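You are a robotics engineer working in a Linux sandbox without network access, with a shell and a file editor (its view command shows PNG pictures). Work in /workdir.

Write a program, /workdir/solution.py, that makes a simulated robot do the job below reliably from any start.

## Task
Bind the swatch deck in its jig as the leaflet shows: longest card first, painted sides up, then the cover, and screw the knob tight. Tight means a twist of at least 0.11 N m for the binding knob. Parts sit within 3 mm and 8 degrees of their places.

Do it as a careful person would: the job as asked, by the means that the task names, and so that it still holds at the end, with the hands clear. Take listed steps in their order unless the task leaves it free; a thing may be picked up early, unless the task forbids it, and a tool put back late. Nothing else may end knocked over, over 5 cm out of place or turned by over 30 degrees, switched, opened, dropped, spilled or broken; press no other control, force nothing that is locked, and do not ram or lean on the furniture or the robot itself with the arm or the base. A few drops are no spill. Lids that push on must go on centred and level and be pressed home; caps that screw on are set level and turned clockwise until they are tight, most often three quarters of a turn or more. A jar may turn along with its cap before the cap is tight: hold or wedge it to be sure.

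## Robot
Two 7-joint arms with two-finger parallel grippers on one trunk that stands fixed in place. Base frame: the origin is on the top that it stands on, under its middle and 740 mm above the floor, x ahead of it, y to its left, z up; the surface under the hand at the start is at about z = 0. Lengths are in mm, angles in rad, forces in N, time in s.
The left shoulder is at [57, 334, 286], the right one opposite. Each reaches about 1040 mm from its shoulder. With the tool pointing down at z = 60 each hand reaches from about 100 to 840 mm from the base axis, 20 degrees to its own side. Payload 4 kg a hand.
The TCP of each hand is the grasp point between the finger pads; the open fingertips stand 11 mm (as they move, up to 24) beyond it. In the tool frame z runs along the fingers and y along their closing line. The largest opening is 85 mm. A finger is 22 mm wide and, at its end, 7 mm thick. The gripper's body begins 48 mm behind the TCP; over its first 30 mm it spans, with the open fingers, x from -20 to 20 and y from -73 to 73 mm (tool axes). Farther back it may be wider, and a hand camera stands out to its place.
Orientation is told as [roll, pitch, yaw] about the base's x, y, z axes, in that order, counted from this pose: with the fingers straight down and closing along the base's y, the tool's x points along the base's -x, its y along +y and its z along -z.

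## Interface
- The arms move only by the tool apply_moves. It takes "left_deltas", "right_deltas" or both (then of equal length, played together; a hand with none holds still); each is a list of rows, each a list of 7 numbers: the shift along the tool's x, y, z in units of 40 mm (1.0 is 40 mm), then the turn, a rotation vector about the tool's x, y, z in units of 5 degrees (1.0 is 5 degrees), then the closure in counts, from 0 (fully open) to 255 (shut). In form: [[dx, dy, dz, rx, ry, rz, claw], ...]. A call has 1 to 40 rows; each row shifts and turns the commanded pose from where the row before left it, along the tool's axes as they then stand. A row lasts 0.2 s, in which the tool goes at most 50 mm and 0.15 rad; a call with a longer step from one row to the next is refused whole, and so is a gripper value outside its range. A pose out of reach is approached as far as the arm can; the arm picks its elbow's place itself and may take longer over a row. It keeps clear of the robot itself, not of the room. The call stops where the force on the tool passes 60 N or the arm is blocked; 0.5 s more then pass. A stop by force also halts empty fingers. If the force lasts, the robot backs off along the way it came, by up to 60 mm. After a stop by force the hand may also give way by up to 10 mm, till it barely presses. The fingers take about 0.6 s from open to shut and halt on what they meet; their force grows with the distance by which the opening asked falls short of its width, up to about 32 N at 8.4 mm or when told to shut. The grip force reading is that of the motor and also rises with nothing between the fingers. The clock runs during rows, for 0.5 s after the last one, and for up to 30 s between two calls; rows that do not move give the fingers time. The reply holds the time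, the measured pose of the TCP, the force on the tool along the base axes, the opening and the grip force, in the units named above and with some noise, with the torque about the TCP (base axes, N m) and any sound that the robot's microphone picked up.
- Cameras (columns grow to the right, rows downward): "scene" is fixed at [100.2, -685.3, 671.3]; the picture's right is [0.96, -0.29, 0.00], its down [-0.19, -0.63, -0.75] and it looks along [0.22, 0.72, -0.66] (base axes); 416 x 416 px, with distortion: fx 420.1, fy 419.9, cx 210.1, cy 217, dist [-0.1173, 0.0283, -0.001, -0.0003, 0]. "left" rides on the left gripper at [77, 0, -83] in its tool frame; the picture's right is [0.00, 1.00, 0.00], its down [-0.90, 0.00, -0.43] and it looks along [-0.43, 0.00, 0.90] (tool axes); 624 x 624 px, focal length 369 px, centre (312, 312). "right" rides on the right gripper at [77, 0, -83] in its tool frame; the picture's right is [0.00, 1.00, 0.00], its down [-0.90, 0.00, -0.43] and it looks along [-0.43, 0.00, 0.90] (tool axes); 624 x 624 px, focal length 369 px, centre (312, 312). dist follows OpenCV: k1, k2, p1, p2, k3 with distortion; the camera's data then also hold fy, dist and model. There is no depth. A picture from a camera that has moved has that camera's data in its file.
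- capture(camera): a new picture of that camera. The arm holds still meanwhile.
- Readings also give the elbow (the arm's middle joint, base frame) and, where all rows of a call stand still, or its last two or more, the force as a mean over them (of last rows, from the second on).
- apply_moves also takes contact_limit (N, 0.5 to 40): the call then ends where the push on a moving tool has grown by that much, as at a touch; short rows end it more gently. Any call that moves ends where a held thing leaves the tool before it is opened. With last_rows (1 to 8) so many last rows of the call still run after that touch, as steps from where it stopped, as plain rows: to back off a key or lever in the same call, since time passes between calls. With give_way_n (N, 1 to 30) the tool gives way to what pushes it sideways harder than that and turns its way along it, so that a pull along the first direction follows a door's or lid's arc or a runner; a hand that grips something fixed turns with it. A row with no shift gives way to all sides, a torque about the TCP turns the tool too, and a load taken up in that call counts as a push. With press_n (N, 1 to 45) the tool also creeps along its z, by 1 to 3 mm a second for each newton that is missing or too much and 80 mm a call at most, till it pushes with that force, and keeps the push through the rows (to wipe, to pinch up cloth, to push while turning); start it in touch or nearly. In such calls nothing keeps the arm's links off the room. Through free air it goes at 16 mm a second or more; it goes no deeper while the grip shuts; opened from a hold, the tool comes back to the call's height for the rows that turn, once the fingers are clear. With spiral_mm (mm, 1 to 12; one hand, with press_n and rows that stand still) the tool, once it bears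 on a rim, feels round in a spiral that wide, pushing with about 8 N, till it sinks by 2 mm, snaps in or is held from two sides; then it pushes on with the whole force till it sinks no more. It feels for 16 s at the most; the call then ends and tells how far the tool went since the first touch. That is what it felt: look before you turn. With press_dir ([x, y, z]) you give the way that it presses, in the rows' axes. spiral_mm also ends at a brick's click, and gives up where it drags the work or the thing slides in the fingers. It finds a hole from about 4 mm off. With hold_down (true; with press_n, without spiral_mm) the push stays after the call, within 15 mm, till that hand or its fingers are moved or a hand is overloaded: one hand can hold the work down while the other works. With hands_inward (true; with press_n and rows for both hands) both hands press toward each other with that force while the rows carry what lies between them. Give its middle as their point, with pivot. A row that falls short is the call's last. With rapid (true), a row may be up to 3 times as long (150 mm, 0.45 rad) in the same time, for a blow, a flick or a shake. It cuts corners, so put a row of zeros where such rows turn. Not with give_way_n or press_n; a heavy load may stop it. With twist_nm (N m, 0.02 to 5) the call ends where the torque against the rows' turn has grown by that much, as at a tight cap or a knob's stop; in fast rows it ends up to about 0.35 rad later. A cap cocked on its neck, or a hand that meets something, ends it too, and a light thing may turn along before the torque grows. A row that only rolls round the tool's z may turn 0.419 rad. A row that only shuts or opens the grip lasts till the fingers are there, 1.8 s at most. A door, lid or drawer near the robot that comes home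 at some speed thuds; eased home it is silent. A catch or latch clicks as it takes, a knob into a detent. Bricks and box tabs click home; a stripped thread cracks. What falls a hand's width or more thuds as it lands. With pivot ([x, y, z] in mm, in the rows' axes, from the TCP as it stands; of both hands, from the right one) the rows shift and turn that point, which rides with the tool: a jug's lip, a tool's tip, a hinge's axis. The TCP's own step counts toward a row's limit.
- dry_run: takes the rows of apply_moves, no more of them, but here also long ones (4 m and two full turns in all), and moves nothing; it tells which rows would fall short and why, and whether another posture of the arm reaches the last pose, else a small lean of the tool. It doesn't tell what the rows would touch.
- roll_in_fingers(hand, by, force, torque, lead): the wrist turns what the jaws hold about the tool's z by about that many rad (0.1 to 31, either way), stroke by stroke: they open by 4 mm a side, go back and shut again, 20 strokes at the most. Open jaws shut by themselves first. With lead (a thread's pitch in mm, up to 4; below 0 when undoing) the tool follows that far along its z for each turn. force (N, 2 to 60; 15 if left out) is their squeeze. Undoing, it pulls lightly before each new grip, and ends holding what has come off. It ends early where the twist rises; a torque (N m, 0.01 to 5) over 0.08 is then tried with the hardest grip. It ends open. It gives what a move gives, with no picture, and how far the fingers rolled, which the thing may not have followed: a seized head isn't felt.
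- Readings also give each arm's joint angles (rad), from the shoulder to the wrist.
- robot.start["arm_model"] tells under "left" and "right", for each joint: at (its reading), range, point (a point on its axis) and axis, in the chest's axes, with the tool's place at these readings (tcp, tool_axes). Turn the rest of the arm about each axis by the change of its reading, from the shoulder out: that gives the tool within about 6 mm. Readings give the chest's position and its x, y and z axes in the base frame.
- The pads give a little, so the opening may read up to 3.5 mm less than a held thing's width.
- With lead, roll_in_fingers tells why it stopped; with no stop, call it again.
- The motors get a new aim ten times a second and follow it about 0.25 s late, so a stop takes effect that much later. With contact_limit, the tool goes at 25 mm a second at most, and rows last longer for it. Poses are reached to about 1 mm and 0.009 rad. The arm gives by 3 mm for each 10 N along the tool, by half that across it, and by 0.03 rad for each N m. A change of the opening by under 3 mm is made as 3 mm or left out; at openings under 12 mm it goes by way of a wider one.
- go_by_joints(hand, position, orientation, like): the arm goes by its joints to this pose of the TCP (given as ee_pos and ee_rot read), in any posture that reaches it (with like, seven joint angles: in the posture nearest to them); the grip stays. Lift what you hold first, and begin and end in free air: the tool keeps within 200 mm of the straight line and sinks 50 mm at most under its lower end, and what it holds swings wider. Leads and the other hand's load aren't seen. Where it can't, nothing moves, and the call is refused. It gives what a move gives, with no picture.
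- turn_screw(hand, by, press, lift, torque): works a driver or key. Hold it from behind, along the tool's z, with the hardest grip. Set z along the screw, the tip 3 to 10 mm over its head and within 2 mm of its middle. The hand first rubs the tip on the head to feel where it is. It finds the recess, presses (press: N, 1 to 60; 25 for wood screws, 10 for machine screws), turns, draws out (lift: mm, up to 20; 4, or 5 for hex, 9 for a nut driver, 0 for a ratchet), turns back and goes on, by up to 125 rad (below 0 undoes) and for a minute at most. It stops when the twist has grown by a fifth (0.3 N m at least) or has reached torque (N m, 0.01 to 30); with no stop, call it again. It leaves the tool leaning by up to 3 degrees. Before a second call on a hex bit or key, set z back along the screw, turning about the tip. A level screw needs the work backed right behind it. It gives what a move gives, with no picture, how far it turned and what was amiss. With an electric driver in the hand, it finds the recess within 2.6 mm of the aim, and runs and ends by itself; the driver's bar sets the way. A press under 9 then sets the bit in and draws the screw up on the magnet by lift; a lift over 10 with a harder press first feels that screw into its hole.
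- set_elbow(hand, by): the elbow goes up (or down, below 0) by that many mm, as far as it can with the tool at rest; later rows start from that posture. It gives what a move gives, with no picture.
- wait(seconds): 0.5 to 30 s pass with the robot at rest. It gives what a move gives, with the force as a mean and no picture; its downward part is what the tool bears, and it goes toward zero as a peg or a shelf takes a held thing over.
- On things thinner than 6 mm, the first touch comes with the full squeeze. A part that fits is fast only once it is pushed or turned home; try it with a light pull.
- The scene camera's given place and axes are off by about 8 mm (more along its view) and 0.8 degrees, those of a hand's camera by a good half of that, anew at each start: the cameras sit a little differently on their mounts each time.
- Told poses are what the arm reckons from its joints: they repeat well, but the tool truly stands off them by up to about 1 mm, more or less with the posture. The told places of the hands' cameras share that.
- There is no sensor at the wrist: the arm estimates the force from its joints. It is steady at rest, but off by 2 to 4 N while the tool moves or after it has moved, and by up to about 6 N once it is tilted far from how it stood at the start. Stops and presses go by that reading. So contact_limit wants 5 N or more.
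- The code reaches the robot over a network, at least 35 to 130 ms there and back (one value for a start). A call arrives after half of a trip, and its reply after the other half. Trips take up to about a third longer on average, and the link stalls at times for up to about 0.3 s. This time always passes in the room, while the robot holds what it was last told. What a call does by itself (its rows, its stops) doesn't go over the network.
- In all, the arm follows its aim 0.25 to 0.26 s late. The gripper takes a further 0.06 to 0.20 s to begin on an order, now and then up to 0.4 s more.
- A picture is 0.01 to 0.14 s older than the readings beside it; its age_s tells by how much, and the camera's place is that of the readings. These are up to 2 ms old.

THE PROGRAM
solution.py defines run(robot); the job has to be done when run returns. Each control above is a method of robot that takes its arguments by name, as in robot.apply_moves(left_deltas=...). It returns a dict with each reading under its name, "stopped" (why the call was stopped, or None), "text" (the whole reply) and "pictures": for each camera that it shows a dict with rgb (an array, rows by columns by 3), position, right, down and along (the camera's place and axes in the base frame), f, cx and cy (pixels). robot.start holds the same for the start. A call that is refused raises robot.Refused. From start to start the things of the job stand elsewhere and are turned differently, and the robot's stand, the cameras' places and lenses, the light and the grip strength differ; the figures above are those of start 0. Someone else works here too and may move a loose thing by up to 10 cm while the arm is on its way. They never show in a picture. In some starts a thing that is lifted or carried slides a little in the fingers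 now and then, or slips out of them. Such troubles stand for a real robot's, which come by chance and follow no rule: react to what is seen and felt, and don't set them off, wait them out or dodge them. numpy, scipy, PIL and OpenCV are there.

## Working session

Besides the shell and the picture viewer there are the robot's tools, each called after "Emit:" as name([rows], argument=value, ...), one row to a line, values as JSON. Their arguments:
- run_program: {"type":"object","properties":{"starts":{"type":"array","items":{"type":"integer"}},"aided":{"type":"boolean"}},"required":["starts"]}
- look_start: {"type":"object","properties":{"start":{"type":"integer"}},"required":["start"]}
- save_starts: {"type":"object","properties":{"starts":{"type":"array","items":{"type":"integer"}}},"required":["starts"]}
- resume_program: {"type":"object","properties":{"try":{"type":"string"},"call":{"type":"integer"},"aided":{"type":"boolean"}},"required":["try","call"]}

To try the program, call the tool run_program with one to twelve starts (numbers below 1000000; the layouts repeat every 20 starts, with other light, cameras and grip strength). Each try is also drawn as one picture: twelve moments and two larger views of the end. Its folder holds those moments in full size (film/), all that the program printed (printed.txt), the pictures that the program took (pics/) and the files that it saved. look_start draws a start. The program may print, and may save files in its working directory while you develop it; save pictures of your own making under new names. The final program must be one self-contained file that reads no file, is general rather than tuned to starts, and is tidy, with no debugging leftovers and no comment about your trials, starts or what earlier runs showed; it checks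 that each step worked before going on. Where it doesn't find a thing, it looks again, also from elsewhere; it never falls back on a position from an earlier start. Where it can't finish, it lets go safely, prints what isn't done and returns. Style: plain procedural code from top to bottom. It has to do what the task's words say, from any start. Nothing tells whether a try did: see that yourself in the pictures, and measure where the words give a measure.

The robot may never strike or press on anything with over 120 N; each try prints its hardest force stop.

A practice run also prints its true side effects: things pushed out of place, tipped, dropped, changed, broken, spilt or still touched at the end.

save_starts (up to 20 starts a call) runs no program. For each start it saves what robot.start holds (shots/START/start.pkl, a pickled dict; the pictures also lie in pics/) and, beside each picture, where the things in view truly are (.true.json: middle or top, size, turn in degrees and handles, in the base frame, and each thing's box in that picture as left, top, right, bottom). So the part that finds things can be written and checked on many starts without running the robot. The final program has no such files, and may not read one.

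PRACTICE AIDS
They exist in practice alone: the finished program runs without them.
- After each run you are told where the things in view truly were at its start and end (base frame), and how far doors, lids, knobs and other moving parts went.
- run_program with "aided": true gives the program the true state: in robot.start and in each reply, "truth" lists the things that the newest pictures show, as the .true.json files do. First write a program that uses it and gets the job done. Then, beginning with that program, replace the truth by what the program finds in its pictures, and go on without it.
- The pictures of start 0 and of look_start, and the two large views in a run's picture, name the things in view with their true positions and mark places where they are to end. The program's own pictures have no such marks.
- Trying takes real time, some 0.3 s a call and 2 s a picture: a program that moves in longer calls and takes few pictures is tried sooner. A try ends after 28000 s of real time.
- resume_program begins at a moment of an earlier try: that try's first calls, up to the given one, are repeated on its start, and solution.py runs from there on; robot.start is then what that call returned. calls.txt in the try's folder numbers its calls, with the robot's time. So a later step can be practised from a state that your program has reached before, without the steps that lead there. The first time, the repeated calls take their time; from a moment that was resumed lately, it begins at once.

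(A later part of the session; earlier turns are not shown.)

```bash
cd /workdir && sed -n 1,620p main.py
```

```text
"""Bind the swatch deck with the right hand: cards from long to short, the cover, then the knob.

Lengths are in mm and angles in rad. A pose is a 4 x 4 matrix in the base frame. The frame of a
flat part has its origin in the middle of the hole on the printed face, x toward the head end and
z out of that face. The jig's frame has its origin under the post at z = 0, with the same x.
"""
import cv2
import numpy as np
from scipy import ndimage
from scipy.optimize import least_squares
from scipy.spatial.transform import Rotation

# The kit: sizes, heights over the table, and the twist asked of the knob.
WIDTH = 36.0
HOLE_FROM_HEAD = 12.0
HOLE_RADIUS = 3.1
CARDS = [dict(name=f"{n} mm card", length=n, thick=2.0, tone="white") for n in range(170, 73, -8)]
COVER = dict(name="cover", length=64, thick=3.0, tone="navy")
BACK = dict(name="deck back", length=178, thick=3.0, tone="navy")
BOARD_Z, RISER_Z, BACK_Z, SHOULDER_Z, POST_Z = 6.0, 14.0, 21.0, 49.4, 56.0
POST_RADIUS = 2.5
DECK_MIDDLE, DECK_TAIL, LEAFLET_X, PAST_RISERS = -44.0, -115.0, 90.0, -208.0
KNOB_WIDTH, KNOB_HEIGHT, THREAD_PITCH = 22.0, 17.0, 0.8
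GROOVE_RADIUS, RIM_RADIUS = 8.62, 10.9
TIGHT_NM, LEAST_TURNS = 0.18, 4

# The robot: the hand's geometry, and how it travels and looks (viewpoints are in the jig's frame).
FINGERS_DOWN = np.diag([-1.0, 1.0, -1.0, 1.0])
CAMERA_IN_TOOL = np.array([[0, -0.9, -0.43, 77], [1, 0, 0, 0], [0, -0.43, 0.9, -83], [0, 0, 0, 1]])
CAMERA_LEAN = 0.44
TIP = 23.0
KNOB_GRASP = np.array([[-1, 0, 0, 0], [0, 1, 0, 0], [0, 0, -1, TIP - 12], [0, 0, 0, 1]])
HALF_FINGER = 11.0
LEANS = np.radians([0, 8, 14, 20, 28])
TRAVEL_Z = 95.0
MIDDLE_YAW = -1.45
VIEWPOINTS = ([(-5, -150), (-5, 110)], [(-70, -250), (-70, 0), (-70, 200)], [(-5, -250), (-5, -20), (-5, 200)])
WORK_POSTURE = [0.0, 0.33, -0.66, 1.45, 0.2, 1.43, 2.49]


class NotDone(Exception):
    """A step could not be finished."""


# DEV-BEGIN
import pickle, time
DEV = dict(log=None, pics=[], truth={})
np.set_printoptions(precision=2, suppress=True, linewidth=250)


def note(*a):
    if DEV["log"] is None:
        DEV["log"] = open("log.txt", "w")
    print(*a, file=DEV["log"], flush=True)


def mark(hand, bench, tag):
    note("=====", tag, "t", hand["reading"]["time"])
    DEV["tag"] = tag
    DEV.setdefault("states", {})[tag] = pickle.dumps((hand["mount"], bench, hand["reading"]["time"]))
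    pickle.dump(DEV["states"], open("states.pkl", "wb"))


def fmt(T):
    return f"{T[:3, 3]} rpy {Rotation.from_matrix(T[:3, :3]).as_euler('xyz', degrees=True)}"


INJECT = 0.0
RNG = np.random.default_rng()


def inject(hand, part, target):
    name = part["name"] if part else "knob"
    if part is None or name in DEV.setdefault("dropped", set()) or RNG.random() >= INJECT or not holds(hand, WIDTH if part else KNOB_WIDTH):
        return
    DEV["dropped"].add(name)
    rows = rows_through(hand["aim"], route(hand, target), hand["claw"], 40)
    rows = rows_through(hand["aim"], route(hand, target)[1:], hand["claw"], 40)
    k = int(RNG.integers(0, len(rows)))
    f = RNG.random()
    rows = rows[:k] + [[v * f for v in rows[k][:6]] + rows[k][6:]] + [r[:6] + [claw_for(46 if part else 32)] for r in (rows[k + 1:k + 3] or [[0] * 7])]
    hand["robot"].apply_moves(right_deltas=rows)
    hand["robot"].wait(seconds=0.5)
    set_fingers(hand, 0)
    hand["aim"] = tool_pose(hand["reading"])
    note("DROP at", hand["aim"][:3, 3])


def truth(part):
    for t in DEV["truth"].values():
        if "size" in t and t["size"][1] == (part["length"] if part else 22):
            return f"TRUE {t['centre']} yaw {t.get('yaw')} tilt {t.get('tilt')} z {t.get('foot_top_z')}"
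    return ""
# DEV-END


# Poses

def nudges(steps):
    """Poses from rows of shift and rotation vector."""
    steps = np.asarray(steps, float)
    poses = np.tile(np.eye(4), steps.shape[:-1] + (1, 1))
    poses[..., :3, :3] = Rotation.from_rotvec(steps[..., 3:]).as_matrix()
    poses[..., :3, 3] = steps[..., :3]
    return poses


def shift(x=0.0, y=0.0, z=0.0):
    return nudges([x, y, z, 0, 0, 0])


def turn(yaw=0.0, lean=0.0):
    return nudges([0, 0, 0, 0, 0, yaw]) @ nudges([0, 0, 0, 0, lean, 0])


def carry(poses, points):
    """Points given in the frame of each pose, in the frame that holds the poses."""
    return points @ np.swapaxes(poses[..., :3, :3], -1, -2) + poses[..., None, :3, 3]


def yaw_of(pose, near=0.0):
    """The heading of a pose, from its y axis, within half a turn of a given one."""
    return (np.arctan2(-pose[0, 1], pose[1, 1]) - near + np.pi) % (2 * np.pi) + near - np.pi


def place_of(pose):
    return shift(*pose[:3, 3])


def middle_of(part):
    return shift(HOLE_FROM_HEAD - part["length"] / 2)


def tilt_of(pose):
    return np.arccos(np.clip(pose[2, 2], -1, 1))


def apart(a, b):
    return np.linalg.norm(a[:2, 3] - b[:2, 3])


def about_middle(part, nudge):
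    """A change of a part's pose that is given about its middle."""
    return middle_of(part) @ nudge @ np.linalg.inv(middle_of(part))


def grid(*axes):
    return np.stack(np.meshgrid(*axes, indexing="ij"), axis=-1).reshape(-1, len(axes))


# Pictures

def make_view(picture, mount):
    """A picture with its camera's corrected pose, and the tones in which the parts stand out."""
    told = shift(*picture["position"])
    axes = np.column_stack([picture[key] for key in ("right", "down", "along")])
    told[:3, :3] = Rotation.from_matrix(axes).as_matrix()
    rgb = cv2.GaussianBlur(np.asarray(picture["rgb"], np.float32), (0, 0), 0.6)
    red, blue = rgb[..., 0], rgb[..., 2]
    lines = 1 - ((rgb + 30) / (cv2.morphologyEx(rgb, cv2.MORPH_CLOSE, ring(0, 3)) + 30)).min(axis=2)
    return dict(told=told, pose=told @ mount, f=picture["f"],
                centre=np.array([picture["cx"], picture["cy"]]) - 0.5,
                rgb=rgb, white=rgb.min(axis=2), grey=rgb.mean(axis=2), lines=lines,
                navy=200 * (blue - red) / (blue + red + 20))


def project(view, points):
    local = (points - view["pose"][:3, 3]) @ view["pose"][:3, :3]
    return view["centre"] + view["f"] * local[..., :2] / np.maximum(local[..., 2:], 1)


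def on_plane(view, pixel, z):
    ray = view["pose"][:3, :3] @ np.append((pixel - view["centre"]) / view["f"], 1)
    eye = view["pose"][:3, 3]
    return eye + ray * (z - eye[2]) / ray[2]


def sample(view, tone, points):
    """The picture's values at a table of points in space."""
    pixels = project(view, points).astype(np.float32)
    return cv2.remap(view[tone], pixels, None, cv2.INTER_LINEAR, borderMode=cv2.BORDER_REPLICATE)


def top_view(view, tone, z, yaw=0.0, pitch=1):
    """The plane at height z at one pixel for `pitch` millimetres, its points, and which of them are in view."""
    x, y = np.mgrid[-300:300:pitch, -300:300:pitch]
    points = carry(shift(*on_plane(view, view["centre"] - [0, 60], z)) @ turn(yaw), np.stack([x, y, 0 * x], axis=-1))
    seen = (np.abs(project(view, points) - view["centre"]) < view["centre"] - 2).all(axis=-1)
    return sample(view, tone, points), points, seen


def ring(inner, outer):
    n = int(outer)
    radius = np.hypot(*np.mgrid[-n:n + 1, -n:n + 1])
    return ((radius >= inner) & (radius <= outer)).astype(np.uint8)


def spokes(count):
    angles = np.linspace(0, 2 * np.pi, count, endpoint=False)
    return np.column_stack([np.cos(angles), np.sin(angles), 0 * angles])


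def peaks(score, points, least, count):
    """The points at the highest local peaks of a score."""
    top = (score == cv2.dilate(score, ring(0, 8))) & (score > least)
    return points[top][np.argsort(-score[top])][:count]


def fit_disc(view, tone, centre, radius, reach):
    """Centre and radius of a dark level disc, and the share of its rim that agrees."""
    ways = spokes(48)
    terms = np.column_stack([ways[:, :2], np.ones(len(ways))])
    radii = radius + np.linspace(-reach, reach, 61)
    for _ in range(3):
        profiles = sample(view, tone, centre + ways[:, None] * radii[:, None])
        slopes = ndimage.gaussian_filter1d(profiles, 3, axis=1, order=1, mode="nearest")
        rim = radii[slopes.argmax(axis=1)]
        weights = np.ones(len(rim))
        for _ in range(8):
            answer = np.linalg.lstsq(terms * weights[:, None], rim * weights, rcond=None)[0]
            weights = 1 / np.hypot(1, (terms @ answer - rim) / (0.05 * radius))
        centre = centre + [answer[0], answer[1], 0]
    return centre, answer[2], np.mean(weights > 0.5)


def find_holes(view, tone, z):
    """The centres of the punched holes in faces of this tone that lie at this height."""
    flat, points, seen = top_view(view, tone, z)
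    depth = cv2.erode(cv2.blur(flat, (3, 3)), ring(5.5, 7)) - cv2.blur(flat, (3, 3))
    discs = [fit_disc(view, tone, point, HOLE_RADIUS, 2.0) for point in peaks(depth * seen, points, 15, 30)]
    return [centre for centre, radius, share in discs if share > 0.5 and 2.0 < radius < 3.8]


def fit_mount(views):
    """How the camera sits off its told pose: the cards' holes must agree between all views."""
    z = RISER_Z + 1.5
    sightings = [(view, project(view, hole)) for view in views for hole in find_holes(view, "white", z)]
    if len(sightings) < 15:
        return None

    def spots(step):
        mount = nudges(step)
        return np.array([on_plane(dict(view, pose=view["told"] @ mount), pixel, z)[:2] for view, pixel in sightings])

    def scatter(step):
        found = spots(step)
        return np.concatenate([(found - mean @ found).ravel(), step / [50, 50, 50, 0.1, 0.1, 0.1]])

    step = np.zeros(6)
    for gap in (25, 4, 1.5):
        found = spots(step)
        same = np.linalg.norm(found[:, None] - found, axis=-1) < gap
        mean = same / same.sum(axis=1, keepdims=True)
        step = least_squares(scatter, step, x_scale=[1, 1, 1, 0.003, 0.003, 0.003], loss="soft_l1", f_scale=0.3).x
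    note("mount", step[:3], step[3:] * 1000, "rms", scatter(step)[:-6].std().round(2), "n", np.sum(same.sum(axis=1) > 2))  # DEV
    return nudges(step) if np.sum(same.sum(axis=1) > 2) >= 15 else None


def outline(part):
    """Points round a part's face (two sides, head, tail, hole) and their outward normals."""
    tail = HOLE_FROM_HEAD - part["length"]
    along, across = np.linspace(tail + 2, HOLE_FROM_HEAD - 2, 30), np.linspace(2 - WIDTH / 2, WIDTH / 2 - 2, 16)
    rows = np.array([(x, side * WIDTH / 2, 0, 0, side, 0) for side in (-1, 1) for x in along]
                    + [(x, y, 0, np.sign(x), 0, 0) for x in (HOLE_FROM_HEAD, tail) for y in across]
                    + [(*HOLE_RADIUS * way, *-way) for way in spokes(12)])
    return rows[:, :3], rows[:, 3:]


def contrasts(view, part, poses):
    """How clearly each of the outline's five stretches shows at each pose, from -1 to 1."""
    points, normals = outline(part)
    inside = sample(view, part["tone"], carry(poses, points - 0.8 * normals))
    outside = sample(view, part["tone"], carry(poses, points + 1.5 * normals))
    stretches = np.split(np.tanh((inside - outside) / 20), [30, 60, 76, 92], axis=1)
    return np.column_stack([stretch.mean(axis=1) for stretch in stretches])


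def best_pose(view, part, poses):
    """The one of these poses at which the part's outline shows best, and its score."""
    stretches = contrasts(view, part, poses)
    scores = 0.6 * stretches.mean(axis=1) + 0.4 * stretches[:, :4].min(axis=1)
    return poses[scores.argmax()], scores.max()


def search_pose(view, part, pose, spread):
    """The best match near a pose, by trials about the part's middle that close in round by round."""
    random = np.random.default_rng(0)
    for shrink in (1.0, 0.6, 0.3, 0.15):
        steps = np.vstack([np.zeros(6), random.normal(size=(1500, 6)) * spread * shrink])
        pose, score = best_pose(view, part, pose @ about_middle(part, nudges(steps)))
    return pose, score


def rim_pixels(view, part, pose, reach):
    """For each outline point, the pixel of the first clear edge going outward, and whether there is one."""
    points, normals = outline(part)
    offsets = np.arange(-reach - 0.6, reach + 0.65, 0.1)
    probes = points[:, None] + normals[:, None] * offsets[:, None]
    on_hole = np.linalg.norm(points, axis=1, keepdims=True) < 2 * HOLE_RADIUS
    smear = (np.cross([0, 0, 1], normals) * np.where(on_hole, 0.2, 0.8))[:, None]
    tone = "white" if part["tone"] == "white" else "grey"
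    profiles = np.mean([sample(view, tone, carry(pose, probes + k * smear)) for k in (-1, 0, 1)], axis=0)
    slopes = -10 * ndimage.gaussian_filter1d(profiles, 2, axis=1, order=1)[:, 6:-6]
    if part["tone"] == "navy":
        # A dark part is darker than what lies behind it, but lighter than its own side wall.
        sight = carry(np.linalg.inv(pose), view["pose"][None, :3, 3]) - points
        slopes[np.sum(sight * normals, axis=1) < 0.25 * sight[:, 2]] *= -1
    inner = slopes[:, 1:-1]
    clear = inner > np.maximum(8, 0.4 * slopes.max(axis=1, keepdims=True))
    edges = clear & (inner > slopes[:, :-2]) & (inner >= slopes[:, 2:])
    rim = points + normals * offsets[7 + edges.argmax(axis=1), None]
    return project(view, carry(pose, rim)), edges.any(axis=1)


def fit_outline(view, part, pose, spread, pads_at=np.inf):
    """The pose that fits the edges best, and the share of them that agree. The pads hide some."""
    points, normals = outline(part)
    shown = (np.abs(points[:, 0] - pads_at) > HALF_FINGER + 2) | (normals[:, 1] == 0)

    def misfit(step):
        gaps = np.sum((project(view, carry(pose @ nudges(step), points)) - pixels) * across, axis=1)
        return np.concatenate([gaps[found & shown], 0.5 * step / spread])

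    step = np.zeros(6)
    for reach in (2.6, 1.5, 1.0):
        now = pose @ nudges(step)
        pixels, found = rim_pixels(view, part, now, reach)
        along = project(view, carry(now, points + np.cross([0, 0, 1], normals))) - project(view, carry(now, points))
        across = along[:, ::-1] * [1, -1] / np.linalg.norm(along, axis=1, keepdims=True)
        step = least_squares(misfit, step, x_scale=spread, loss="cauchy", f_scale=0.6).x
    return pose @ nudges(step), np.sum(np.abs(misfit(step)[:-6]) < 0.8) / shown.sum()


def find_flat_parts(view, parts):
    """Part, pose and score of all that lie level on risers, told apart by their length."""
    found = []
    for tone, thick in {(part["tone"], part["thick"]) for part in parts}:
        for hole in find_holes(view, tone, RISER_Z + thick):
            poses = shift(*hole) @ nudges(grid([0], [0], [0], [0], [0], np.radians(np.arange(0, 360, 1.5))))
            rough = poses[contrasts(view, dict(COVER, tone=tone), poses)[:, :3].mean(axis=1).argmax()]
            near = [-0.6, 0, 0.6]
            poses = rough @ nudges(grid(near, near, [0], [0], [0], np.radians(np.arange(-2.4, 2.5, 0.4))))
            fits = [(part, *best_pose(view, part, poses)) for part in parts if part["tone"] == tone]
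            found.append(max(fits, key=lambda fit: fit[2]))
    return [fit for fit in found if fit[2] > 0.75]


def face_at(view, part, pose):
    """The colours where the part's face would be at this pose, at one pixel a millimetre."""
    x, y = np.mgrid[HOLE_FROM_HEAD - part["length"]:HOLE_FROM_HEAD, -WIDTH / 2:WIDTH / 2] + 0.5
    return sample(view, "rgb", carry(pose, np.stack([x, y, 0 * x], axis=-1)))


def find_face(view, part, z):
    """The level pose at this height that looks most like the part's face, and how well it matches."""
    face = cv2.resize(part["face"], None, fx=0.5, fy=0.5, interpolation=cv2.INTER_AREA)
    from_corner = shift(part["length"] - HOLE_FROM_HEAD - 1, WIDTH / 2 - 1)
    fits = []
    for yaw in np.radians(np.arange(0, 360, 5)):
        flat, points, _ = top_view(view, "rgb", z, yaw, pitch=2)
        _, match, _, (column, row) = cv2.minMaxLoc(cv2.matchTemplate(flat, face, cv2.TM_CCORR_NORMED))
        fits.append((shift(*points[row, column]) @ turn(yaw) @ from_corner, match))
    return max(fits, key=lambda fit: fit[1])


def detail_of(face, blur):
    """The pattern of a face at one scale, whatever the light on it."""
    fine, coarse = (cv2.GaussianBlur(np.log(face + 30), (0, 0), size) for size in (blur, 3 * blur))
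    detail = (fine - coarse)[::round(blur), ::round(blur)].ravel()
    return detail / (detail.std() + 0.001)


def fit_face(views, part, pose):
    """The pose near this one at which the face matches all views best, and their correlation there."""
    def moved(step):
        return pose @ about_middle(part, nudges((step - 1) * [10, 10, 15, 0.3, 0.2, 0.2]))

    def misfit(step):
        gaps = [detail_of(face_at(view, part, moved(step)), blur) - wanted for view in views]
        return np.concatenate(gaps + [2 * (step - 1)])

    step = np.ones(6)
    for blur in (3, 1.5, 0.8):
        wanted = detail_of(part["face"], blur)
        step = least_squares(misfit, step, diff_step=0.02, loss="cauchy", max_nfev=12).x
    return moved(step), 1 - np.mean(misfit(step)[:-6] ** 2) / 2


def find_back(view):
    """The pose of the empty deck back: a navy strip of its size, with the post near one end."""
    flat, points, seen = top_view(view, "navy", BACK_Z)
    for level in (10, 0, 20, -10, 30):
        labels, _ = ndimage.label(ndimage.binary_opening((flat > level) & seen, iterations=2))
        for label in np.flatnonzero(np.bincount(labels.ravel())[1:] > 4000) + 1:
            middle, size, angle = cv2.minAreaRect(points[labels == label][:, :2].astype(np.float32))
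            if abs(max(size) - BACK["length"]) < 14 and abs(min(size) - WIDTH) < 7:
                yaw = np.radians(angle + 90 * (size[0] < size[1]))
                ends = [shift(*middle, BACK_Z) @ turn(yaw + half) @ shift(max(size) / 2 - HOLE_FROM_HEAD)
                        for half in (0, np.pi)]
                return min(ends, key=lambda end: sample(view, "navy", end[:3, 3] + 2 * spokes(8)[None]).min())
    return None


def find_discs(view, z):
    """Likely places of the knob's top near this height: plain discs of its size."""
    flat, points, seen = top_view(view, "rgb", z)
    steps = []
    for way in spokes(24)[:, :2]:
        inner, rim, outer = (np.roll(flat, np.round((RIM_RADIUS + out) * way).astype(int), axis=(0, 1))
                             for out in (-6, -1.4, 1.6))
        steps.append(np.abs(outer - rim).sum(axis=2) - np.abs(rim - inner).sum(axis=2))
    return peaks(np.tanh(np.sort(steps, axis=0)[2:12] / 40).mean(axis=0) * seen, points, 0.2, 30)


def fit_knob_top(view, pose, spread):
    """The pose of the knob's top that fits its groove and its rim best, and the share of them that agrees."""
    ways = spokes(60)
    circles = ways * np.array([GROOVE_RADIUS, RIM_RADIUS])[:, None, None]

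    def misfit(step):
        gaps = np.sum((project(view, carry(pose @ nudges(step), circles)) - pixels) * across, axis=-1)
        return np.concatenate([(gaps * [[1], [0.4]])[found], 0.5 * step / spread])

    step = np.zeros(6)
    for reach in (1.5, 1.0, 0.8):
        offsets = ways[:, None] * np.linspace(-reach, reach, 41)[:, None]
        probes = carry(pose @ nudges(step), circles[:, :, None] + offsets)
        groove = ndimage.gaussian_filter1d(sample(view, "lines", probes[0]), 2, axis=1)
        slopes = ndimage.gaussian_filter1d(sample(view, "rgb", probes[1]), 2, axis=1, order=1, mode="nearest")
        signs = np.array([20 * groove, 0.8 * np.abs(slopes).sum(axis=2) / reach])
        pixels = project(view, np.take_along_axis(probes, signs.argmax(axis=2)[..., None, None], axis=2)[:, :, 0])
        found = signs.max(axis=2) > 1
        across = project(view, probes[:, :, -1]) - project(view, probes[:, :, 0])
        across /= np.linalg.norm(across, axis=-1, keepdims=True)
        step = least_squares(misfit, step, x_scale=spread, loss="cauchy", f_scale=0.4).x
    return pose @ nudges(step), np.sum(np.abs(misfit(step)[:-6]) < 0.5) / found.size


def find_knob_top(view, z, play, wanted, least):
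    """The pose of the knob's top near this height at a wanted spot, tilted by about `play`, or None."""
    best, best_share = None, least
    for spot in filter(wanted, find_discs(view, z)):
        pose, share = fit_knob_top(view, shift(*spot), np.array([3, 3, 3, play, play, 0.01]))
        marks = sample(view, "lines", carry(pose, spokes(16)[:, None] * np.linspace(1, 6.5, 4)[:, None])).mean()
        if share > 0.5: note("disc", fmt(pose), "share %.2f marks %.3f" % (share, marks), truth(None))  # DEV
        if share > best_share and marks < 0.045 and abs(pose[2, 3] - z) < 10:
            best, best_share = pose, share
    return best


# The hand

def tool_pose(reading, side="right"):
    pose = shift(*reading[side + "_ee_pos"])
    pose[:3, :3] = Rotation.from_euler("xyz", reading[side + "_ee_rot"]).as_matrix()
    return pose @ FINGERS_DOWN


def rows_through(start, poses, claw, step):
    """Rows for apply_moves that go straight from pose to pose, by at most `step` each."""
    rows = []
    for end in poses:
        spin = Rotation.from_matrix(start[:3, :3].T @ end[:3, :3]).as_rotvec()
        way = start[:3, :3].T @ (end[:3, 3] - start[:3, 3])
        count = int(np.ceil(max(np.linalg.norm(way) / step, np.linalg.norm(spin) / 0.13, 1)))
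        for i in range(count):
            part_way = Rotation.from_rotvec(-spin * i / count).apply(way) / count
            rows.append([*map(float, part_way / 40), *map(float, np.degrees(spin) / count / 5), claw])
        start = end
    return rows


def move(hand, *poses, step=40, **limits):
    """Goes through the poses and tells whether the tool got to the last one."""
    rows = rows_through(hand["aim"], poses, hand["claw"], step)
    for first in range(0, len(rows), 40):
        hand["reading"] = hand["robot"].apply_moves(right_deltas=rows[first:first + 40], **limits)
        if hand["reading"]["stopped"]:
            break
    if not hand["reading"]["stopped"] and np.linalg.norm(hand["reading"]["right_ee_pos"] - poses[-1][:3, 3]) > 2:
        hand["reading"] = hand["robot"].wait(seconds=0.5)
        note("settle", np.linalg.norm(hand["reading"]["right_ee_pos"] - poses[-1][:3, 3]).round(1))  # DEV
    tool = tool_pose(hand["reading"])
    error = np.linalg.inv(poses[-1]) @ tool
    error = np.concatenate([error[:3, 3], Rotation.from_matrix(error[:3, :3]).as_rotvec()])
    there = not hand["reading"]["stopped"] and np.linalg.norm(error[:3]) < 4 and np.linalg.norm(error[3:]) < 0.04
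    # Rows count from the commanded pose, which no reading tells: follow it, corrected a little each time.
    hand["aim"] = poses[-1] @ nudges(0.2 * error) if there else tool
    if not there: note("   MOVE", fmt(poses[-1] @ FINGERS_DOWN), "err", error[:3], error[3:] * 1000, hand["reading"]["right_wrist_force"], hand["reading"]["stopped"])  # DEV
    return there


def lower(hand, pose, step=3):
    """Goes straight down to a pose, and stops at a touch."""
    return move(hand, pose, step=step, contact_limit=8)


def route(hand, pose):
    """The way to a pose: up to travelling height, across with the wrist turning within its range, down."""
    start, end = (shift(z=max(0, TRAVEL_Z - p[2, 3])) @ p for p in (hand["aim"], pose))
    swing = yaw_of(end, MIDDLE_YAW) - yaw_of(start, MIDDLE_YAW + hand["reading"]["right_joint angles"][6])
    way = [start]
    if abs(swing) > 2:
        way.append(place_of((start + end) / 2) @ turn(swing / 2) @ np.linalg.inv(place_of(start)) @ start)
    return way + [end, pose]


def reachable(hand, *poses):
    rows = rows_through(hand["aim"], poses, hand["claw"], 150)
    return len(rows) <= 40 and "fall short" not in hand["robot"].dry_run(right_deltas=rows)["text"]


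def travel(hand, pose):
    return move(hand, *route(hand, pose))


def rise(hand):
    return move(hand, shift(z=max(0, TRAVEL_Z - hand["aim"][2, 3])) @ hand["aim"])


def claw_for(opening):
    return 255 * max(0, 1 - opening / 85)


def tip_reach(opening):
    """How far the fingertips stand beyond the TCP; they swing on an arc."""
    return np.sqrt(57 ** 2 - (opening / 2 - 5.5) ** 2) - 32.7


def set_fingers(hand, opening):
    hand["claw"] = claw_for(opening)
    hand["reading"] = hand["robot"].apply_moves(right_deltas=[[0, 0, 0, 0, 0, 0, hand["claw"]]])


def holds(hand, width):
    return abs(hand["reading"]["right_gripper_width"] - width) < 3


def lay_down(hand, pose):
    """Lowers what the hand holds to a pose of the tool, or till it touches, and lets go."""
    if travel(hand, shift(z=20) @ pose):
        lower(hand, pose)
    set_fingers(hand, hand["reading"]["right_gripper_width"] + 10)
    rise(hand)


def look(hand):
    hand["reading"] = hand["robot"].wait(seconds=0.5)
    reply = hand["robot"].capture(camera="right")  # DEV
    DEV["truth"].update({t["name"]: t for t in reply.get("truth", [])})  # DEV
    DEV["pics"].append(dict(cam="right", tag=DEV.get("tag"), pic={k: v for k, v in reply["pictures"]["right"].items() if k != "rgb"}, mount=hand["mount"], tool=tool_pose(hand["reading"]), truth=dict(DEV["truth"])))  # DEV
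    pickle.dump(DEV["pics"], open("log.pkl", "wb")); note("  pic", len(DEV["pics"]) - 1, "t", hand["reading"]["time"])  # DEV
    return make_view(reply["pictures"]["right"], hand["mount"])  # DEV
    return make_view(hand["robot"].capture(camera="right")["pictures"]["right"], hand["mount"])


def look_from(hand, eye, lean=CAMERA_LEAN):
    """A picture with the camera at this pose's place; at the usual lean it looks straight down."""
    camera = (CAMERA_IN_TOOL @ hand["mount"])[:3, 3]
    travel(hand, eye @ turn(lean=lean) @ FINGERS_DOWN @ shift(*-camera))
    return look(hand)


def look_over(hand, jig, spots):
    """Wide views of the board from over these spots, with the open fingers out of the way."""
    hand["claw"] = claw_for(85)
    return [look_from(hand, jig @ shift(x, y, 320), lean=0.35) for x, y in spots]


# Getting ready

def make_room(hand):
    """Parks the left hand, and brings the right arm into a posture that reaches the whole board."""
    robot = hand["robot"]
    parked = shift(400, 450, 320) @ FINGERS_DOWN
    robot.apply_moves(left_deltas=rows_through(tool_pose(robot.start, "left"), [parked], 0, 40))
    reading = robot.go_by_joints(hand="right", position=[374, -40, 272], orientation=[0, CAMERA_LEAN, 0],
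                                 like=WORK_POSTURE)
    hand.update(reading=reading, aim=tool_pose(reading))


def note_parts(parts, views):
    """Notes, for each part that is seen for the first time, its riser, its place on it and its face."""
    sightings = [(*fit, view) for view in views for fit in find_flat_parts(view, parts)]
    for part, pose, _, view in sorted(sightings, key=lambda sighting: -sighting[2]):
        if part["riser"] is None:
            part.update(riser=pose, place=pose, face=face_at(view, part, pose))


def survey(hand, parts):
    """Finds the jig and the parts, and calibrates the camera on the cards; gives the state of the bench."""
    for x, y in ((340, -40), (340, 80), (340, -180), (280, -40)):
        overview = look_from(hand, shift(x, y, 380))
        back = find_back(overview)
        if back is not None:
            break
    else:
        raise NotDone("the deck back was not found")
    jig = shift(z=-BACK_Z) @ back
    views = look_over(hand, jig, VIEWPOINTS[0])
    for x in (-50, -20, -80):
        for yaw in (0, -np.pi / 2, -np.pi):
            travel(hand, jig @ shift(x, 0, 166) @ turn(yaw) @ FINGERS_DOWN)
            views.append(look(hand))
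        mount = fit_mount(views)
        if mount is not None:
            break
    else:
        raise NotDone("too few cards were seen to calibrate the camera")
    hand["mount"] = mount
    for view in [overview] + views:
        view["pose"] = view["told"] @ mount
    back = find_back(overview)
    if back is not None:
        jig = shift(z=-BACK_Z) @ back
    note("jig rough", fmt(jig))  # DEV
    back, _ = search_pose(views[-3], BACK, jig @ shift(z=BACK_Z), np.array([2, 2, 0, 0, 0, 0.015]))
    note("jig fine", fmt(back), _, truth(BACK))  # DEV
    note_parts(parts, [overview] + views[:2])
    note("jig", fmt(back), "found", sum(part["riser"] is not None for part in parts))  # DEV
```

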